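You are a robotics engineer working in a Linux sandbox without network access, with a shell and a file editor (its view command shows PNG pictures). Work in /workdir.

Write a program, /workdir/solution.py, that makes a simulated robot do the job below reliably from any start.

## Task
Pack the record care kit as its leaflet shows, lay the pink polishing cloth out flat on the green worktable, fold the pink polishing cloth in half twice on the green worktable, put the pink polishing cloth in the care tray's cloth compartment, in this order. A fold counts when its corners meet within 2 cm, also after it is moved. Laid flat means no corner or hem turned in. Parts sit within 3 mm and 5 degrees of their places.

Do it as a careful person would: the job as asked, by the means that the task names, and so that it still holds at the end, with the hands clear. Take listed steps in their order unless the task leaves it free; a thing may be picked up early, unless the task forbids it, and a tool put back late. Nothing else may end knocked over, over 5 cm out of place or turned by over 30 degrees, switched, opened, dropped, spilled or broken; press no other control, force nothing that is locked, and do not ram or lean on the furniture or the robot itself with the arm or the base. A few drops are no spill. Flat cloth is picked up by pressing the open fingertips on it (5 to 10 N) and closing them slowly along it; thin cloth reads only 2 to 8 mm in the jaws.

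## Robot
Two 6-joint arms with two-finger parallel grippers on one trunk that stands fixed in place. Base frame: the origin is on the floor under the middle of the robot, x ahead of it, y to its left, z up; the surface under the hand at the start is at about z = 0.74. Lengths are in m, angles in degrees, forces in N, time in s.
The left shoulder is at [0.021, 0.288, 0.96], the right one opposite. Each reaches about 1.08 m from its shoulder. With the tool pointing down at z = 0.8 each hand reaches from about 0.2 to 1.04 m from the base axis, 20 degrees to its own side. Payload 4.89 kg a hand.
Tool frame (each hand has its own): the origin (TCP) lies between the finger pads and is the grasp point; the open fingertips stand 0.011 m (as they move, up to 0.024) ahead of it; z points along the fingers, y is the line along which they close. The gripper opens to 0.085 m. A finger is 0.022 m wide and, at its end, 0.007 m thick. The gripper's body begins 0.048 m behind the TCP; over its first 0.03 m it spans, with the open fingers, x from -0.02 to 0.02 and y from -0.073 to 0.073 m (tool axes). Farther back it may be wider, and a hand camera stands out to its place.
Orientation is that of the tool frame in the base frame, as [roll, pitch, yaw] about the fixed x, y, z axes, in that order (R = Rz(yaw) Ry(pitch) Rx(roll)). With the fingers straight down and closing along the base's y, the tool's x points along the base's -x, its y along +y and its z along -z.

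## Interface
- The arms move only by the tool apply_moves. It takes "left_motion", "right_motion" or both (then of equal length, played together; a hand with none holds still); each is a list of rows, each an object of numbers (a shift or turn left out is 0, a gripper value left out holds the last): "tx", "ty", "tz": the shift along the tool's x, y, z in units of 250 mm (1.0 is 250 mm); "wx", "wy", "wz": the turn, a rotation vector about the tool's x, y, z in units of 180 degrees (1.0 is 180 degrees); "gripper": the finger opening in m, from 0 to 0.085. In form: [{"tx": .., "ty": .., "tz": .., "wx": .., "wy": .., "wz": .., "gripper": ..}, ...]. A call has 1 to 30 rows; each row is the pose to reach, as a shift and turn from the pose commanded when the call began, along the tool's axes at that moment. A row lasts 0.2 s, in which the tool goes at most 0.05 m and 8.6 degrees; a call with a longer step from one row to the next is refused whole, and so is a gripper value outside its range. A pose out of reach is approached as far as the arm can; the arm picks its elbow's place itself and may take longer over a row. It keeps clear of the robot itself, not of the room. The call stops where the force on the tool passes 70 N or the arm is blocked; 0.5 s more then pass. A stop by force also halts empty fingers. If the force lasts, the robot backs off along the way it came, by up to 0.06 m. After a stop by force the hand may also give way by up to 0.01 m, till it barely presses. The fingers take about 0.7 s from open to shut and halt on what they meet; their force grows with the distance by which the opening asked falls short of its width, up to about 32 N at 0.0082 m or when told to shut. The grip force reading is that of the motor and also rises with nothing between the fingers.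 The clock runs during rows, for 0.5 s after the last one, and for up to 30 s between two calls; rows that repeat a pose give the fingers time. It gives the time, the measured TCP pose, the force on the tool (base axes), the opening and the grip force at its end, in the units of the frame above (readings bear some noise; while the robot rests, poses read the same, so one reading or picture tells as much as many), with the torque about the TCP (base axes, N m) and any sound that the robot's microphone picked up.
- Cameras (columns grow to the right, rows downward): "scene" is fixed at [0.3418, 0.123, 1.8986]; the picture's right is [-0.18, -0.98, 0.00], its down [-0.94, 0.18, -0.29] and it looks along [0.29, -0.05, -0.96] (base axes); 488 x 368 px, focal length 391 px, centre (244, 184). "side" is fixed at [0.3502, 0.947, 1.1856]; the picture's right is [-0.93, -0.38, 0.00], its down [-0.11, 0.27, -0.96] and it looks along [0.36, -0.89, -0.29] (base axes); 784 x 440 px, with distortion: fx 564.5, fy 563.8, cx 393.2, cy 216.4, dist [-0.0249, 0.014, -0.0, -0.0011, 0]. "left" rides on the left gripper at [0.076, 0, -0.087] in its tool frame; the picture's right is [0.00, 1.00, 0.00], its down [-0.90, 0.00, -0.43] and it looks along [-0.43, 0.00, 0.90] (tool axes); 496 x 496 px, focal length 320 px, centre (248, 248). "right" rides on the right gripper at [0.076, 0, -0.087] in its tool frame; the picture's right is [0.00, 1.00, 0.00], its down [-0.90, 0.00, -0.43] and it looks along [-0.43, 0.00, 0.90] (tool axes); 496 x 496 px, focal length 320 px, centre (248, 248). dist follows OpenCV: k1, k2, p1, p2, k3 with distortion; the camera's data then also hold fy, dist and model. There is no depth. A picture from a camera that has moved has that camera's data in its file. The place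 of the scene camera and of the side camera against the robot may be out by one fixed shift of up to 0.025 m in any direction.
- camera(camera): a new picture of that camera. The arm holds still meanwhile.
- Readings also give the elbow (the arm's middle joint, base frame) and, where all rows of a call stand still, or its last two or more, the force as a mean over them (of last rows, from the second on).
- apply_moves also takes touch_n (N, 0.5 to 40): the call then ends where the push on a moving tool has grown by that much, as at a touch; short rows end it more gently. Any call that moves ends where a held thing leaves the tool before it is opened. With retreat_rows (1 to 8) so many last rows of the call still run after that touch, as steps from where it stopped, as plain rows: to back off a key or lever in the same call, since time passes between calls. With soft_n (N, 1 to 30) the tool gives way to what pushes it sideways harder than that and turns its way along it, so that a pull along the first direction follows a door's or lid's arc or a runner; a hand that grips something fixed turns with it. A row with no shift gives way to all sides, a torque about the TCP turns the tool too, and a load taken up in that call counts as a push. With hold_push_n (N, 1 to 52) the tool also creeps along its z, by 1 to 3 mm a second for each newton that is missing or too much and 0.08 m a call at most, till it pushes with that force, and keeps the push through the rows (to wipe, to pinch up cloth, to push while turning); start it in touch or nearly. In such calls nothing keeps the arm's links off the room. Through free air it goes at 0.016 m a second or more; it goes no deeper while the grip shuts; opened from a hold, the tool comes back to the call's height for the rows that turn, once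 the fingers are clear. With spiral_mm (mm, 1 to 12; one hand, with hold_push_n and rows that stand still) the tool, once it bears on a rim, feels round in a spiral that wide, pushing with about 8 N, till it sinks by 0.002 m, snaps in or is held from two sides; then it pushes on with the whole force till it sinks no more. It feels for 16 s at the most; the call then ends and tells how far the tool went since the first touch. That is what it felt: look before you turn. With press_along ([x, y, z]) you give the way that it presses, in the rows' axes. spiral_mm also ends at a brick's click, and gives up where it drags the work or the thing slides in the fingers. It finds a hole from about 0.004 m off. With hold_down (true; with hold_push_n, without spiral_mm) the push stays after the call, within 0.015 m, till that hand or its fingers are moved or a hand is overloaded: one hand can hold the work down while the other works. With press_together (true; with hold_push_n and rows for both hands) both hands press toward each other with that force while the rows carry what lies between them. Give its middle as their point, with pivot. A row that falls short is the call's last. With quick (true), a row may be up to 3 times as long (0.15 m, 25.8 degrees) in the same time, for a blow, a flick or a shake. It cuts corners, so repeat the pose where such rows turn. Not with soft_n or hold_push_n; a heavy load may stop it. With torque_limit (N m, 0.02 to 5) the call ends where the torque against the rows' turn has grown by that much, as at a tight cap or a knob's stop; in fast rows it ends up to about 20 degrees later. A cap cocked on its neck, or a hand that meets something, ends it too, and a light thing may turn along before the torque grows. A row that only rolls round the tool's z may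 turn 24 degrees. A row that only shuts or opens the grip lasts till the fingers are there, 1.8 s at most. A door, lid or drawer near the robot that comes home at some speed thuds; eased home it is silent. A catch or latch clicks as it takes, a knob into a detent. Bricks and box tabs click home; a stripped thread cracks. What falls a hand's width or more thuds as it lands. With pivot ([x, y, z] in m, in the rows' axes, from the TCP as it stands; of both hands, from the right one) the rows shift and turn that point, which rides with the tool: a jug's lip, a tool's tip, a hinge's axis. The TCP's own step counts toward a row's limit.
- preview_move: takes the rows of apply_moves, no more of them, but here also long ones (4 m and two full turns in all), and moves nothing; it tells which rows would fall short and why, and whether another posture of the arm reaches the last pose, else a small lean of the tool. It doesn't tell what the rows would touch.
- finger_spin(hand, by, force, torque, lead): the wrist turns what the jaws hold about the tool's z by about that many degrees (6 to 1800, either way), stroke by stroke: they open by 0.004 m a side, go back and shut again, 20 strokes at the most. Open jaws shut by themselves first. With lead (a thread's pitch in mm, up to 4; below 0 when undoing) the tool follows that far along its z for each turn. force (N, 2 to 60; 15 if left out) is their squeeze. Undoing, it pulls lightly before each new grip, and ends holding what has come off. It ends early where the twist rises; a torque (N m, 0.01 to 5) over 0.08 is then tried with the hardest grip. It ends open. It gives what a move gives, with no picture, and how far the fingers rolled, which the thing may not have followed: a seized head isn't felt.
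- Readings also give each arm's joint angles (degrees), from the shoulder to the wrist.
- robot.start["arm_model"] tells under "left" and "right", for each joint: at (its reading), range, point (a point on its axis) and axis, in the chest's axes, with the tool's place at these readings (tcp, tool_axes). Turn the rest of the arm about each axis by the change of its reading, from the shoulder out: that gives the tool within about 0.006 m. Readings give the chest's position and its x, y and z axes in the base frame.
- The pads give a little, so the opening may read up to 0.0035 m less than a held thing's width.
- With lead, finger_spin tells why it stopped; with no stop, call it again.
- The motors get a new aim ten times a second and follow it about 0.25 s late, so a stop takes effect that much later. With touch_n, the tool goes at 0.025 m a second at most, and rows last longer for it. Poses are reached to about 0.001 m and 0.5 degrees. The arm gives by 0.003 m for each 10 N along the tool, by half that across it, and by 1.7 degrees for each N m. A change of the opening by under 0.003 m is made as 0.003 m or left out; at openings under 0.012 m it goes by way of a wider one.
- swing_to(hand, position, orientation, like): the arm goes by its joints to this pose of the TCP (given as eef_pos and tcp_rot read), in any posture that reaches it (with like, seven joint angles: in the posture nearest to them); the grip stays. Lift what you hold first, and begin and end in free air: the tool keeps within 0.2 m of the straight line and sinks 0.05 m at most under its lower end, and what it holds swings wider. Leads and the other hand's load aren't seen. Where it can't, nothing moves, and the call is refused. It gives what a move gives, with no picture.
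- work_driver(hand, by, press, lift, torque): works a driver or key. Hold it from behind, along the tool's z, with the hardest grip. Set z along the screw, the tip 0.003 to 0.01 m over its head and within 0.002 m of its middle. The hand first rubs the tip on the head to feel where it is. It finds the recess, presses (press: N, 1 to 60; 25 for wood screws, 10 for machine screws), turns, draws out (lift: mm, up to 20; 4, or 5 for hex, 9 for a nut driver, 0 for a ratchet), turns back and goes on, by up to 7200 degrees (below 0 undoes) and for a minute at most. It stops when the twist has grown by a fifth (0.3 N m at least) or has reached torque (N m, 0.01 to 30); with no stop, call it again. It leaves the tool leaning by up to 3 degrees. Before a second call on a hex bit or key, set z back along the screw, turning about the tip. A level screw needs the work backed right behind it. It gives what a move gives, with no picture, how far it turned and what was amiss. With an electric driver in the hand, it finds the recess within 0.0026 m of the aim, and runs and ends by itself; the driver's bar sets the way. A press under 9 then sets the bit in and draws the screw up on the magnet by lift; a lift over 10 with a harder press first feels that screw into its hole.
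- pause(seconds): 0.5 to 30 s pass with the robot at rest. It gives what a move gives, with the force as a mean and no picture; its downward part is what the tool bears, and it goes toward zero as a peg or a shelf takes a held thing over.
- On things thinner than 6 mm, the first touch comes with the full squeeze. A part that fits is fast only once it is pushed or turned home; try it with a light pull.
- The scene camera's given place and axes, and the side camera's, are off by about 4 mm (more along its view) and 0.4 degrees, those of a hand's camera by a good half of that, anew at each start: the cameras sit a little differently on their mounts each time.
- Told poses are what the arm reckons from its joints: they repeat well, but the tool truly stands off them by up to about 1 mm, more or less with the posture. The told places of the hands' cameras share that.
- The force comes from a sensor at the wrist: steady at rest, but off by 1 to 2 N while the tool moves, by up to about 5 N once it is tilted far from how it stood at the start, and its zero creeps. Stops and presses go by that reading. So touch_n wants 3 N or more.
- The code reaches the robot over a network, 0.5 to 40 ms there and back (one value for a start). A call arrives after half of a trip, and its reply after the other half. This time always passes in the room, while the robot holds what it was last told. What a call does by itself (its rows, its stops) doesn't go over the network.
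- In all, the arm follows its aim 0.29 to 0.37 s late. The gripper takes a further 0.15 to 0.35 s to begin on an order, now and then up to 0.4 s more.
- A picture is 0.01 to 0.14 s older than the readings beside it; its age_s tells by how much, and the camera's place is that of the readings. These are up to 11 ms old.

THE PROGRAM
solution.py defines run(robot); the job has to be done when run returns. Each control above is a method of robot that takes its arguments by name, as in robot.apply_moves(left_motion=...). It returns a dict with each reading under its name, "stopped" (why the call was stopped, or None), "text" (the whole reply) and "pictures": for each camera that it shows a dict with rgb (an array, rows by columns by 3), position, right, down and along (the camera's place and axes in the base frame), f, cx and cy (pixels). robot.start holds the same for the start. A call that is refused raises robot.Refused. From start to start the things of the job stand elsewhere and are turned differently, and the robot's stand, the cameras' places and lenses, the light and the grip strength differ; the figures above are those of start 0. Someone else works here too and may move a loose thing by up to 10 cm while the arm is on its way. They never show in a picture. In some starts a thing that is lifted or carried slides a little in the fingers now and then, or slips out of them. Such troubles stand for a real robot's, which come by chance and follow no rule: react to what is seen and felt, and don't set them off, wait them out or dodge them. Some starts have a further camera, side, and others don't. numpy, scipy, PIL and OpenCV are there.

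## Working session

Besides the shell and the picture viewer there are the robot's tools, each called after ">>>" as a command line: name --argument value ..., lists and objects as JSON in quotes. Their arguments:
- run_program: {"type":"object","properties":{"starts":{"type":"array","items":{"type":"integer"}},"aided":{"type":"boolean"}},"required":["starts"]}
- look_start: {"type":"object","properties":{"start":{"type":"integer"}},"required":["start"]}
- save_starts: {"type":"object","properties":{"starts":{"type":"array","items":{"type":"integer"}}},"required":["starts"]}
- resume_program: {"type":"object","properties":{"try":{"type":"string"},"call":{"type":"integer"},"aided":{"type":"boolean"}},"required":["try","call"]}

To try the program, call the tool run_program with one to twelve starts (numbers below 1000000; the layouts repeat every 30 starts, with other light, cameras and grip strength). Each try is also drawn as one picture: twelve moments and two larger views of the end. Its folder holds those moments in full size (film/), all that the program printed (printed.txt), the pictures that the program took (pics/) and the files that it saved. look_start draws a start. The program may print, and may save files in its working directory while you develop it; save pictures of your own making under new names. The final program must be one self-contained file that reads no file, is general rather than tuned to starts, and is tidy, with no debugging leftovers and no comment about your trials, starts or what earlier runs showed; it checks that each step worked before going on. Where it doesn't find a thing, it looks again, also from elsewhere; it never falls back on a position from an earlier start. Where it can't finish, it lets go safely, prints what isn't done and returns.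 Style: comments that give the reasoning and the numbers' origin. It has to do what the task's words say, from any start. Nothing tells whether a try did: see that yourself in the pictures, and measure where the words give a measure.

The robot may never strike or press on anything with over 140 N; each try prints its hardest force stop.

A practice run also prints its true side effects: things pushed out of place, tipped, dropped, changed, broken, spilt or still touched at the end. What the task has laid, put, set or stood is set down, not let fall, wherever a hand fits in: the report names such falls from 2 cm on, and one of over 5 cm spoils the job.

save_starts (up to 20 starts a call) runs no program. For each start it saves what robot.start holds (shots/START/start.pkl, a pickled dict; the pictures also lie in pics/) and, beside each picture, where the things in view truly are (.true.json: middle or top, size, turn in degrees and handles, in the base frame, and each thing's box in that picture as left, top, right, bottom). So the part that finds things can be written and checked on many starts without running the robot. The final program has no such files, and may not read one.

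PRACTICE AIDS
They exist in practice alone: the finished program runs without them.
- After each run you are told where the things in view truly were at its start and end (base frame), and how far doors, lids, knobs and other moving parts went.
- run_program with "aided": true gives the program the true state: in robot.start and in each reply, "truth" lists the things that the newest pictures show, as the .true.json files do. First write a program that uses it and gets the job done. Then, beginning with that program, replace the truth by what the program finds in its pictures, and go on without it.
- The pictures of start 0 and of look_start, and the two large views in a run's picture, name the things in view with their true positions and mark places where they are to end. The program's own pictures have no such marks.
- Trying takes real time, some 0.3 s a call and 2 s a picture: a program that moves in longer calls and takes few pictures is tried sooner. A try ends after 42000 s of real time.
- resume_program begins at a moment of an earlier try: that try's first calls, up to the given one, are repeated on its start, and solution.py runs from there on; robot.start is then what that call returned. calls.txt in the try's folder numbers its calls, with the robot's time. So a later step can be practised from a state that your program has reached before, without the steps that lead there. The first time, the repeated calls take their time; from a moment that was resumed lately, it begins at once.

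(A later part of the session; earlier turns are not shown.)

```bash
cd /workdir; cat src/50_bench.py; sed -n 300,358p src/55_pack.py; cat dev/c0.py dev/f2.py dev/build.sh
```

```text
# ------------------------------------------------------------------------------------------------
# What is known of the bench
# ------------------------------------------------------------------------------------------------

SAFE_Z = 0.89                       # the TCP's height at which shut fingers pass over the tall bottle
PARKED = {"left": tool([0.40, 0.60, 1.05]), "right": tool([0.42, -0.45, 1.05])}
TRAY_MET = 0.35                     # a true fit meets about 0.7 of the tray's borders, a false one under 0.2


def overlook(point, height, yaw=0.0, lean=12.0):
    """A tool pose whose camera is that high over the table and has the point clear of the fingers."""
    frame = tool(np.zeros(3), yaw, lean * toward(yaw))
    eye = np.array([*(np.asarray(point)[:2] - 0.03 * height * toward(yaw)), TABLE_Z + height])
    return shifted(frame, eye - apply(frame, CAMERA_IN_TOOL[:3, 3]))


@functools.lru_cache(maxsize=None)
def hand_points(opening):
    """Points over the gripper, its camera and the wrist, for clearance checks; the first 60 are on a fingertip."""
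    weights = np.array([np.prod(np.where(list(itertools.product((0, 1), repeat=3)), mix, 1 - np.array(mix)), 1)
                        for mix in itertools.product((0, 0.33, 0.67, 1), (0, 0.25, 0.5, 0.75, 1), (0, 0.5, 1))])
    camera = [(x, y, z) for z in (-0.072, -0.125) for x in (0.04, 0.10) for y in (-0.028, 0.028)]
    wrist = [(x, y, z) for z in (-0.16, -0.30) for x in (-0.06, 0.06) for y in (-0.06, 0.06)]
    return np.vstack([weights @ block for block in [*hand_blocks(opening), np.array(camera), np.array(wrist)]])


class Bench:
    """The tray and the parts as last seen, and the cameras that see them."""

    def __init__(self, robot):
        self.robot = robot
        self.arms = Arms(robot)
        self.mount = {hand: np.eye(4) for hand in HANDS}
        self.tray = None
        self.loose = {}             # part -> frame
        self.packed = []
        self.wide_views = []

    def look(self, hand):
        picture = self.robot.camera(camera=hand)["pictures"][hand]
        return View(picture, self.mount[hand], self.arms.gap(hand))

    def view_from(self, hand, frame):
        """Go there over the top of everything, and take a picture."""
        here = self.arms.aim[hand]
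        way = [at_height(here, SAFE_Z)] if here[2, 3] < SAFE_Z - 0.005 else []
        self.arms.travel(**{hand: way + [frame]})
        return self.look(hand)

    def places(self):
        return {**self.loose, **{part: self.tray @ part.pocket for part in self.packed}}

    def clearance(self, points, but=None):
        """The least distance of these points from the parts and the tray."""
        local = apply(inverse(self.tray), points)
        foam, cloth = (outside(size, local - [x, 0, 0]) for x, size in (FOAM_BAY, CLOTH_BAY))
        walls = np.maximum(outside(TRAY_SIZE, local), -np.minimum(foam, cloth))
        least = min(block_distance(across, local[:, 2] - top).min()
                    for across, top in ((walls, TRAY_TOP), (foam, FOAM_TOP), (cloth, POCKET_FLOOR)))
        for part, frame in self.places().items():
            near = points[dist(points, part.middle(frame)) < np.hypot(part.radius, part.height / 2) + 0.03]
            if part is not but and len(near):
                least = min(least, part.distance(apply(inverse(frame), near)).min())
        return least

    def without_parts(self, view, extra=()):
        """A copy of the view in which the known parts block the sight."""
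        other = copy.copy(view)
        other.clear = view.clear.copy()
        for part, frame in [*self.places().items(), *extra]:
            other.hide(apply(frame, part.edge))
        return other

    def track_tray(self, views, held=()):
        """Bring the tray's place up to date, searching if it has been moved; False if it isn't to be seen."""
        def fit_from(frame):
            self.tray = frame
            return refine_tray(frame, [self.without_parts(view, held) for view in views], self.packed)[::2]

        before = self.tray
        fits = [] if before is None else [fit_from(before)]
        if not fits or fits[0][1] < 1.5 * TRAY_MET:
            fits.append(fit_from(search_tray(views, self.packed, before)))
        frame, met = max(fits, key=lambda fit: fit[1])
        # In deep shade few borders are met; then it does if the search comes out at the old place.
        seen = met > TRAY_MET or (before is not None and dist(fits[1][0][:3, 3], before[:3, 3]) < 0.003)
        self.tray = frame if seen else before
        return seen

    def calibrate(self, hand, far_views):
        """A hand camera sits some millimetres off its told place, more than the pockets' 1 mm of play.

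        Seen from three sides, the tray gives its own place and the camera's seat together.
        """
        for _ in range(3):
            middle = apply(self.tray, [FOAM_BAY[0], 0, 0])[:2]
            slack = self.arms.slack_yaw(hand, middle)
            views = [self.view_from(hand, tool([*(middle + 0.04 * toward(slack + yaw)), z], slack + yaw))
                     for yaw, z in ((-100, 0.90), (5, 0.95), (110, 0.89))]
            frame, mount, met = refine_tray(self.tray, views + far_views, self.packed, mount=self.mount[hand])
            if min(refine_tray(frame, [view], self.packed, reaches=(2,))[2] for view in views) > TRAY_MET:
                self.tray, self.mount[hand] = frame, mount
                return
            # The views disagree, so the tray was moved meanwhile.
            for view in views + far_views:
                view.frame = view.told @ self.mount[hand]
            far_views = [self.view_from(hand, overlook(middle, 0.42))]
            self.track_tray(far_views)
        raise GiveUp("the tray could not be measured")

    def overview(self, round_number=0):
        """Views of the right half of the table from high up; each further round stands elsewhere."""
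        offset = 0.07 * toward(137 * round_number) * (round_number > 0)
        middle = np.array([0.53, -0.20]) if self.tray is None else self.tray[:2, 3] - [0.08, 0]
        spots = [middle + offset + [0, y] for y in (-0.14, 0.03, 0.20, 0.37)[:3 + (round_number > 0)]]
        spots.sort(key=lambda spot: spot[1] * np.sign(middle[1] - self.arms.aim["right"][1, 3] + 1e-6))
        self.wide_views = [self.view_from("right", overlook(spot, 0.42)) for spot in spots]
        return self.wide_views

    def take_stock(self):
        """Find the tray, calibrate the right camera on it and find the parts."""
        self.arms.travel(grip={hand: WIDE_OPEN for hand in HANDS}, left=PARKED["left"],
                         right=overlook([0.53, -0.34], 0.42))
        for round_number in range(4):
            views = self.overview(round_number)
            if self.track_tray(views):
                self.calibrate("right", views)
                self.loose = search_parts(KIT, views, self.tray, {})
                return
        raise GiveUp("the tray was not found")

    def recheck(self, views):
        """Drop what these views should show and don't, and look in them for what is missing."""
        for part, frame in list(self.loose.items()):
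            shown = [view for view in views if view.sees(view.project(apply(frame, part.edge))).mean() > 0.8]
            if shown:
                score, frame = slide(part, [frame], shown, square_of_shifts(0.004, 0.001))[0]
                if likeness(part, frame, shown)[0] < DOUBTFUL:
                    del self.loose[part]
        missing = [part for part in KIT if part not in self.places()]
        if missing:
            self.loose.update(search_parts(missing, views, self.tray, self.places()))

    def is_seated(self, part, views):
        """Whether the views show the part down in its pocket; one on the rim stands 10 mm higher."""
        home = self.tray @ part.pocket
        frame = refine(part.seated, home, views, (0, 1) if part.round else (0, 1, 5), (4, 3, 2))
        return (dist(frame[:3, 3], home[:3, 3]) < 0.0025 and turn_between(frame, home) < 4
                and likeness(part.seated, frame, views)[0] > DOUBTFUL)

    def hunt(self, part):
        """Search the table and the tray for a lost part, from new places each time."""
        for round_number in range(4):
            views = self.overview(round_number)
            self.track_tray(views)
            self.recheck(views)
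            if part not in self.loose:
                self.loose.update(search_parts([part], views, self.tray, self.places(), on_tray=True))
            if part in self.loose:
                return
        raise GiveUp(f"the {part.name} was not found")


        def standing_proud():
            return arms.pose("right")[2, 3] - goal[2, 3]

        way = [at_height(goal, arms.aim["right"][2, 3]), shifted(goal, UP * (POCKET_DEPTH + 0.004))]
        if not (arms.move(right=way, step=0.02) and self.holding()):
            return False
        arms.move(right=shifted(goal, -UP * 0.0005), step=0.0025, options={"touch_n": 4})
        # A part that has entered only needs pushing on; feeling round would drag the light tray about.
        if 0.0015 < standing_proud() < POCKET_DEPTH - 0.0015 and self.holding():
            arms.move(right=at_height(arms.aim["right"], goal[2, 3] - 0.0005), step=0.002, options={"touch_n": 7})
        if standing_proud() > 0.003 and self.holding():
            arms.play({"right": [arms.aim["right"]] * 3}, hold_push_n=8, spiral_mm=4)
        if standing_proud() > 0.003 and self.holding():
            arms.move(right=shifted(arms.aim["right"], UP * 0.025), step=0.015)
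            return False
        self.let_go(self.width + RELEASE)
        view = bench.look("right")
        bench.packed.append(part)
        bench.track_tray([view])
        if not bench.is_seated(part, [view]):
            self.unpack(part)
        return True

    def free_spots(self):
        """Flat, bare places for the held part, as (x, y, ground): near ones with room all round first."""
        here, part = self.arms.aim["right"][:2, 3], self.part
        plan, spots = Plan(here - 0.35, here + 0.35, 0.005), []
        reach = np.hypot(part.radius, part.height / 4)
        for name, ground in (("table", TABLE_Z), ("board", BOARD_Z)):
            bare = np.any([seen & (odds > 0.5) for odds, seen in
                           (plan.straighten(view, view.odds(name), ground) for view in self.bench.wide_views)], 0)
            room = ndimage.distance_transform_edt(np.pad(bare, 1))[1:-1:3, 1:-1:3] * plan.cell - reach
            spots += [(dist(place, here) - 4 * min(free, 0.04), np.array([*place, ground]))
                      for place, free in zip(plan.points[::3, ::3][room > 0.008], room[room > 0.008])]
        return [spot for _, spot in sorted(spots, key=lambda spot: spot[0])]

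    def set_down(self):
        """Set the held part on a free place, as upright as the grasp allows, to be taken afresh."""
        bench, arms, part = self.bench, self.arms, self.part
        attitude = next_attitude((arms.aim["right"] @ self.held)[:3, :3], inverse(self.held))
        yaws = [0, 45, -45, 90, -90, 135, -135, 180]
        if attitude[2, 2] < 0.7:        # lying, its top should point away from the robot for the next grasp
            yaws.sort(key=lambda yaw: abs(wrap(bearing(attitude[:, 2]) + yaw)))
        opening = min(self.width + 0.015, WIDE_OPEN)
        points = np.vstack([hand_points(round(opening, 3)), apply(self.held, part.edge)])
        for spot, yaw in itertools.product(self.free_spots()[:400:3], yaws):
            frame = resting(part, spot, spin(UP, yaw) @ attitude, spot[2])
            goal = frame @ inverse(self.held)
            if (arms.wrist_allows("right", goal) and bench.clearance(apply(goal, points)) > 0.02
                    and arms.can_reach(right=[shifted(arms.aim["right"], UP * 0.05), shifted(goal, UP * 0.05), goal])):
                break
        else:
            raise GiveUp(f"there is no free place to set down the {part.name}")
        if self.carry(goal):
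            arms.move(right=shifted(goal, UP * 0.016), step=0.02)
            arms.move(right=shifted(goal, -UP * 0.012), step=0.003, options={"touch_n": 3.5})
            self.let_go(opening)
            bench.loose[part] = frame

def truth(tag):
    t = TRUTH.get('pink polishing cloth')
    if not t: return np.zeros((4, 3))
    C = np.array(t['own_corners']); d = lambda i, j: '%.0f' % (1000 * dist(C[i], C[j]))
    log('CLOTH', tag, *['%.0f,%.0f,%.0f' % tuple((c - [0, 0, TABLE_Z]) * 1000) for c in C], 'open', t['lies_open'], 'top %.0f' % (1000 * (t['top_z'] - TABLE_Z)), 'd', d(0, 1), d(1, 2), d(2, 3), d(3, 0), 'x', d(0, 2), d(1, 3)); LAST[:] = C; return C
LAST = np.zeros((4, 3))
def who(tip):
    d = dist(LAST[:, :2], tip); return '*%d' % d.argmin() if d.min() < 0.015 else '-'
_see = ClothHands.see
def see(self, *a, **k):
    o = _see(self, *a, **k); C = truth('see'); q = o.quad()
    log('  OUT sides', (dist(q, np.roll(q, -1, 0)) * 1000).round(), 'span', *['%.0f' % (1000 * o.span(o.axis(w))) for w in (AHEAD, LEFT)], 'area %.3f' % (o.area / CLOTH_SIDE ** 2), o.real.all(), *['%.0f,%.0f:%.2f%s' % (*c.tip * 1000, c.chance, who(c.tip)) for c in sorted(o.corners(), key=lambda c: -c.chance)[:5]])
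    return o
ClothHands.see = see
_lg = ClothHands.let_go
def lg(self, *hands, **kw):
    SPY[0].camera('scene'); truth('letgo'); _lg(self, *hands, **kw)
ClothHands.let_go = lg
_dr = ClothHands.drape
def dr(self, hands, *a, **kw):
    SPY[0].camera('side' if 'side' in SPY[0].start.get('pictures', {'side': 1}) else 'scene'); truth('hanging')
    log('  GRIP', *['%s:%s/%.0f' % (h[0], dist(LAST, self.tip(h)).argmin(), 1000 * dist(LAST, self.tip(h)).min()) for h in hands], '%.0f' % (1000 * dist(*map(self.tip, HANDS))), a[0])
    return _dr(self, hands, *a, **kw)
ClothHands.drape = dr
_pi = ClothHands.close
def pi(self, hands):
    g = {h: self.arms.gap(h) for h in hands}; _pi(self, hands)
    log('  PINCH', *['%s %.0f,%.0f g%.0f lean%.0f -> %.1f;' % (h[0], *self.tip(h)[:2] * 1000, g[h] * 1000, np.hypot(*self.lean(h)), 1000 * self.arms.gap(h)) for h in hands])
ClothHands.close = pi
_su = ClothHands.survey
def su(self):
    _su(self); log('SPOT', self.spot, self.far_x, TRUTH.get('green worktable', {}).get('top'))
ClothHands.survey = su
trace(Flattener, 'spread', 'pull', 'draw', 'lay_flat', 'wipe', 'roll_out', enter=True); trace(Folder, 'fold_once', 'fold_twice', 'stow', 'put_away', enter=True); trace(ClothHands, 'take', 'drape')

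def prepare(robot):
    """Stock, the two parts left of the board, survey."""
    r = Spy(robot); SPY.append(r); bench = Bench(r)
    bench.take_stock(); _pickle.dump((bench.mount, bench.tray), open('mount.pkl', 'wb'))
    if not _os.environ.get('NOPACK'):
        packer = Packer(bench)
        for part in [p for p in KIT if TN[p.name].startswith(('silver', 'blue'))]:
            for k in range(1, 5):
                if part not in bench.packed and (part not in bench.loose or part.middle(bench.loose[part])[1] > bench.tray[1, 3] + 0.12 or k > 1): packer.pack(part, k)
    f = Folder(bench); f.survey(); return r, f
def variant(n, salt=0):
    import zlib
    return zlib.crc32(repr((salt, SPY[0].start['pictures']['scene']['rgb'][::40, ::40].sum())).encode()) % n
def guarded(body):
    def run(robot):
        try: body(*prepare(robot)); log('DONE')
        except GiveUp as e: log('GIVEUP', e)
        except Exception:
            import traceback; log('CRASH', traceback.format_exc())
        SPY[0].camera('scene'); truth('end')
    return run
def cheat():
    """Corner chances and pairs from the truth."""
    def worth(self, c): return (1.0 if dist(LAST[:, :2], c.tip).min() < 0.009 else 0.3 if who(c.tip) != '-' else 0.05) * c.chance * 0.4 ** sum(dist(c.tip, p) < 0.04 for p in self.tried)
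    Flattener.worth = worth
    old = Flattener.pairs
    def pairs(self, cloth, corners):
        odd = lambda a, b: (dist(LAST[:, :2], a.tip).argmin() - dist(LAST[:, :2], b.tip).argmin()) % 2
        return sorted([(w * (1 if odd(a, b) else 0.05), a, b) for w, a, b in old(self, cloth, corners)], key=lambda e: -e[0])
    Flattener.pairs = pairs
cheat()
FLATTEN_ROUNDS = 5
_dr2 = ClothHands.drape
def dr2(self, hands, way, length, *a, **kw):
    if length < 0.12: SPY[0].camera('left')
    return _dr2(self, hands, way, length, *a, **kw)
ClothHands.drape = dr2
_un = ClothHands.unpinch
def un(self, *a): SPY[0].camera('scene'); truth('before'); _un(self, *a)
ClothHands.unpinch = un
SP = [0]; _sp = Flattener.spread
def sp(self, *a): SP[0] += 1; return _sp(self, *a)
Flattener.spread = sp
_lf = lies_flat; _sm = Flattener.smooth; SMOOTHED = [0]
def sm(self, cloth):
    c = _sm(self, cloth); SMOOTHED[0] += is_open(cloth, 0.75); return c
Flattener.smooth = sm
def lies_flat(cloth): return _lf(cloth) or (SMOOTHED[0] and is_open(cloth, 0.90))
def body(r, f):
    cloth = f.lay_flat()
    f.fold_once(cloth); cloth = f.see((0.33, 0.4)); log('FOLDED', lies_folded(cloth, CLOTH_SIDE))
    for k in range(2):
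        if not 0.42 < cloth.area / CLOTH_SIDE ** 2 < 0.62: break
        f.fold_twice(cloth); cloth = f.see((0.3, 0.4), z=TABLE_Z + 0.004); log('FOLDED', lies_folded(cloth, CLOTH_SIDE / 2))
    if cloth.area < 0.35 * CLOTH_SIDE ** 2: f.stow(cloth); cloth = f.see((0.3, 0.4), POCKET_FLOOR + 0.004)
run = guarded(body)
#!/bin/bash
cd /workdir; cat $(ls src/*.py | grep -v 90_run) dev/shim.py dev/trace.py "$@" > solution.py
```

```bash
cd /workdir; ls runs | tail -30; cat dev/fl.sh dev/ov.sh; cat dev/cq.py dev/zs.py dev/sh.py; ls runs/040_start9 runs/040_start9/pics | head -80
```

```text
036_start5
036_start6
036_start7
037_start0
037_start10
037_start13
037_start16
037_start2
037_start21
037_start23
037_start3
037_start4
037_start7
037_start8
037_start9
038_start8
039_start8
040_start1
040_start11
040_start12
040_start14
040_start16
040_start17
040_start20
040_start23
040_start26
040_start5
040_start6
040_start9
mock
#!/bin/bash
# fl.sh RUN: the fold story
grep -E "^CLOTH (see|hanging|before|after|end|wiped|taken)|OUT|^> |PINCH|FOLDED|VAR|stopped|SHORT|GIVEUP|CRASH|Error|DONE|^< (drape|take).*False" /workdir/runs/$1/log.txt | sed -E "s/real [0-9]+\///; s/; the commanded pose.*//; s/\('[lr]'.*//; s/^CLOTH //; s/ (True|False) [0-9]+,[0-9-]+:.*//" | cut -c1-150
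#!/bin/bash
# ov.sh PREFIX: one line a start
for d in $(ls -d /workdir/runs/$1_start* | sort -V); do echo -n "${d##*start}: "; sed -n '/^SPOT/,$p' $d/log.txt | grep -E "^CLOTH (see)|^> (spread|pull|roll|wipe|fold|stow)|GIVEUP|CRASH|^DONE" | python3 -c "
import sys,re
o=[];last=''
for l in sys.stdin:
    w=l.split()
    if w[0]=='CLOTH':
        d=[int(x) for x in w[11:15]+w[16:18]]; s='%s/%s'%(w[7].lstrip('0'),w[9])
        if last=='fold_once': s+='(%d,%d)'%min((d[0],d[2]),(d[1],d[3]),key=sum)
        if last in('fold_twice','stow'): s+='(%d)'%max(d)
        o.append(s)
    elif w[0]=='>': last=w[1]; o.append({'fold_once':'F1','fold_twice':'F2','roll_out':'roll','wipe':'w'}.get(w[1],w[1]))
    else: o.append(l.strip()[:50])
print(' '.join(o))"; done
"""cq.py cols RUN#k ... : chosen 'see' results, straightened and with stretched contrast"""
import sys; from cs import *
ims=[];lab=[]
for a in sys.argv[2:]:
    run,ks=a.split('#'); S=sees(run)
    for k in ks.split(','):
        e=S[int(k)]; im=top(e,0.34,0.00105)[0]; ims.append((255*np.clip((im/255.-.1)*1.35,0,1)).astype('u1')); lab.append(f"{run[9:]}#{k} {e['open']}")
sheet(ims,int(sys.argv[1]),labels=lab)
"""zs.py cols scale RUN:n,n-m : pictures cropped about the cloth"""
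import sys; from util import *; from scipy import ndimage
def crop(run,n,h=150):
    d=load(f'/workdir/runs/{run}/v{n:03d}.pkl'); im=d['pic']['rgb']; H,W=im.shape[:2]
    r,g,b=np.moveaxis(im.astype(float)+10,-1,0); m=ndimage.binary_opening((r>1.35*g)&(b>g)&(r>1.15*b),iterations=2); lb,k=ndimage.label(m)
    y,x=map(int,ndimage.center_of_mass(lb==np.bincount(lb.ravel())[1:].argmax()+1)) if k else (H//2,W//2)
    if d['camera'] in('left','right'): return (255*(im/255.)**0.7).astype('u1')[::1,::1][40:400,68:428].copy() if h>=180 else cv2.resize((255*(im[40:400,68:428]/255.)**0.7).astype('u1'),(2*h,2*h),interpolation=cv2.INTER_AREA)
    y=np.clip(y,h,H-h); x=np.clip(x,h,W-h); return (255*(im[y-h:y+h,x-h:x+h]/255.)**0.7).astype('u1')
if __name__=='__main__':
    ims=[];lab=[]; h=int(sys.argv[3])
    for a in sys.argv[4:]:
        r,ns=a.split(':')
        for n in ns.split(','):
            for k in range(int(n.split('-')[0]),int(n.split('-')[-1])+1): ims.append(crop(r,k,h)); lab.append(f'{r[9:]} v{k}')
    sheet(ims,int(sys.argv[1]),scale=float(sys.argv[2]),labels=lab)
import sys; from util import *
# sh.py cols scale run:n,n,n ...
cols=int(sys.argv[1]); sc=float(sys.argv[2]); ims=[];lab=[]
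for a in sys.argv[3:]:
    r,ns=a.split(':')
    for n in ns.split(','):
        if '-' in n: rng=range(int(n.split('-')[0]),int(n.split('-')[1])+1)
        else: rng=[int(n)]
        for k in rng:
            d=load(f'/workdir/runs/{r}/v{k:03d}.pkl'); ims.append(d['pic']['rgb']); lab.append(f"{r[4:]} v{k} {d['tag']}")
sheet(ims,cols,scale=sc,labels=lab)
runs/040_start9:
calls.txt
film
film.png
log.txt
mount.pkl
pics
printed.txt
solution.py
v001.pkl
v002.pkl
v003.pkl
v004.pkl
v005.pkl
v006.pkl
v007.pkl
v008.pkl
v009.pkl
v010.pkl
v011.pkl
v012.pkl
v013.pkl
v014.pkl
v015.pkl
v016.pkl
v017.pkl
v018.pkl
v019.pkl
v020.pkl
v021.pkl
v022.pkl
v023.pkl
v024.pkl
v025.pkl
v026.pkl
v027.pkl
v028.pkl
v029.pkl
v030.pkl
v031.pkl
v032.pkl
v033.pkl
v034.pkl
v035.pkl
v036.pkl
v037.pkl
v038.pkl
v039.pkl
v040.pkl
v041.pkl
v042.pkl
v043.pkl
v044.pkl
v045.pkl
v046.pkl
v047.pkl
v048.pkl
v049.pkl

runs/040_start9/pics:
000_left.json
000_left.png
000_right.json
000_right.png
000_scene.json
000_scene.png
000_side.json
000_side.png
003_right.json
003_right.png
005_right.json
005_right.png
008_right.json
008_right.png
010_right.json
010_right.png
012_right.json
012_right.png
015_right.json
015_right.png
```

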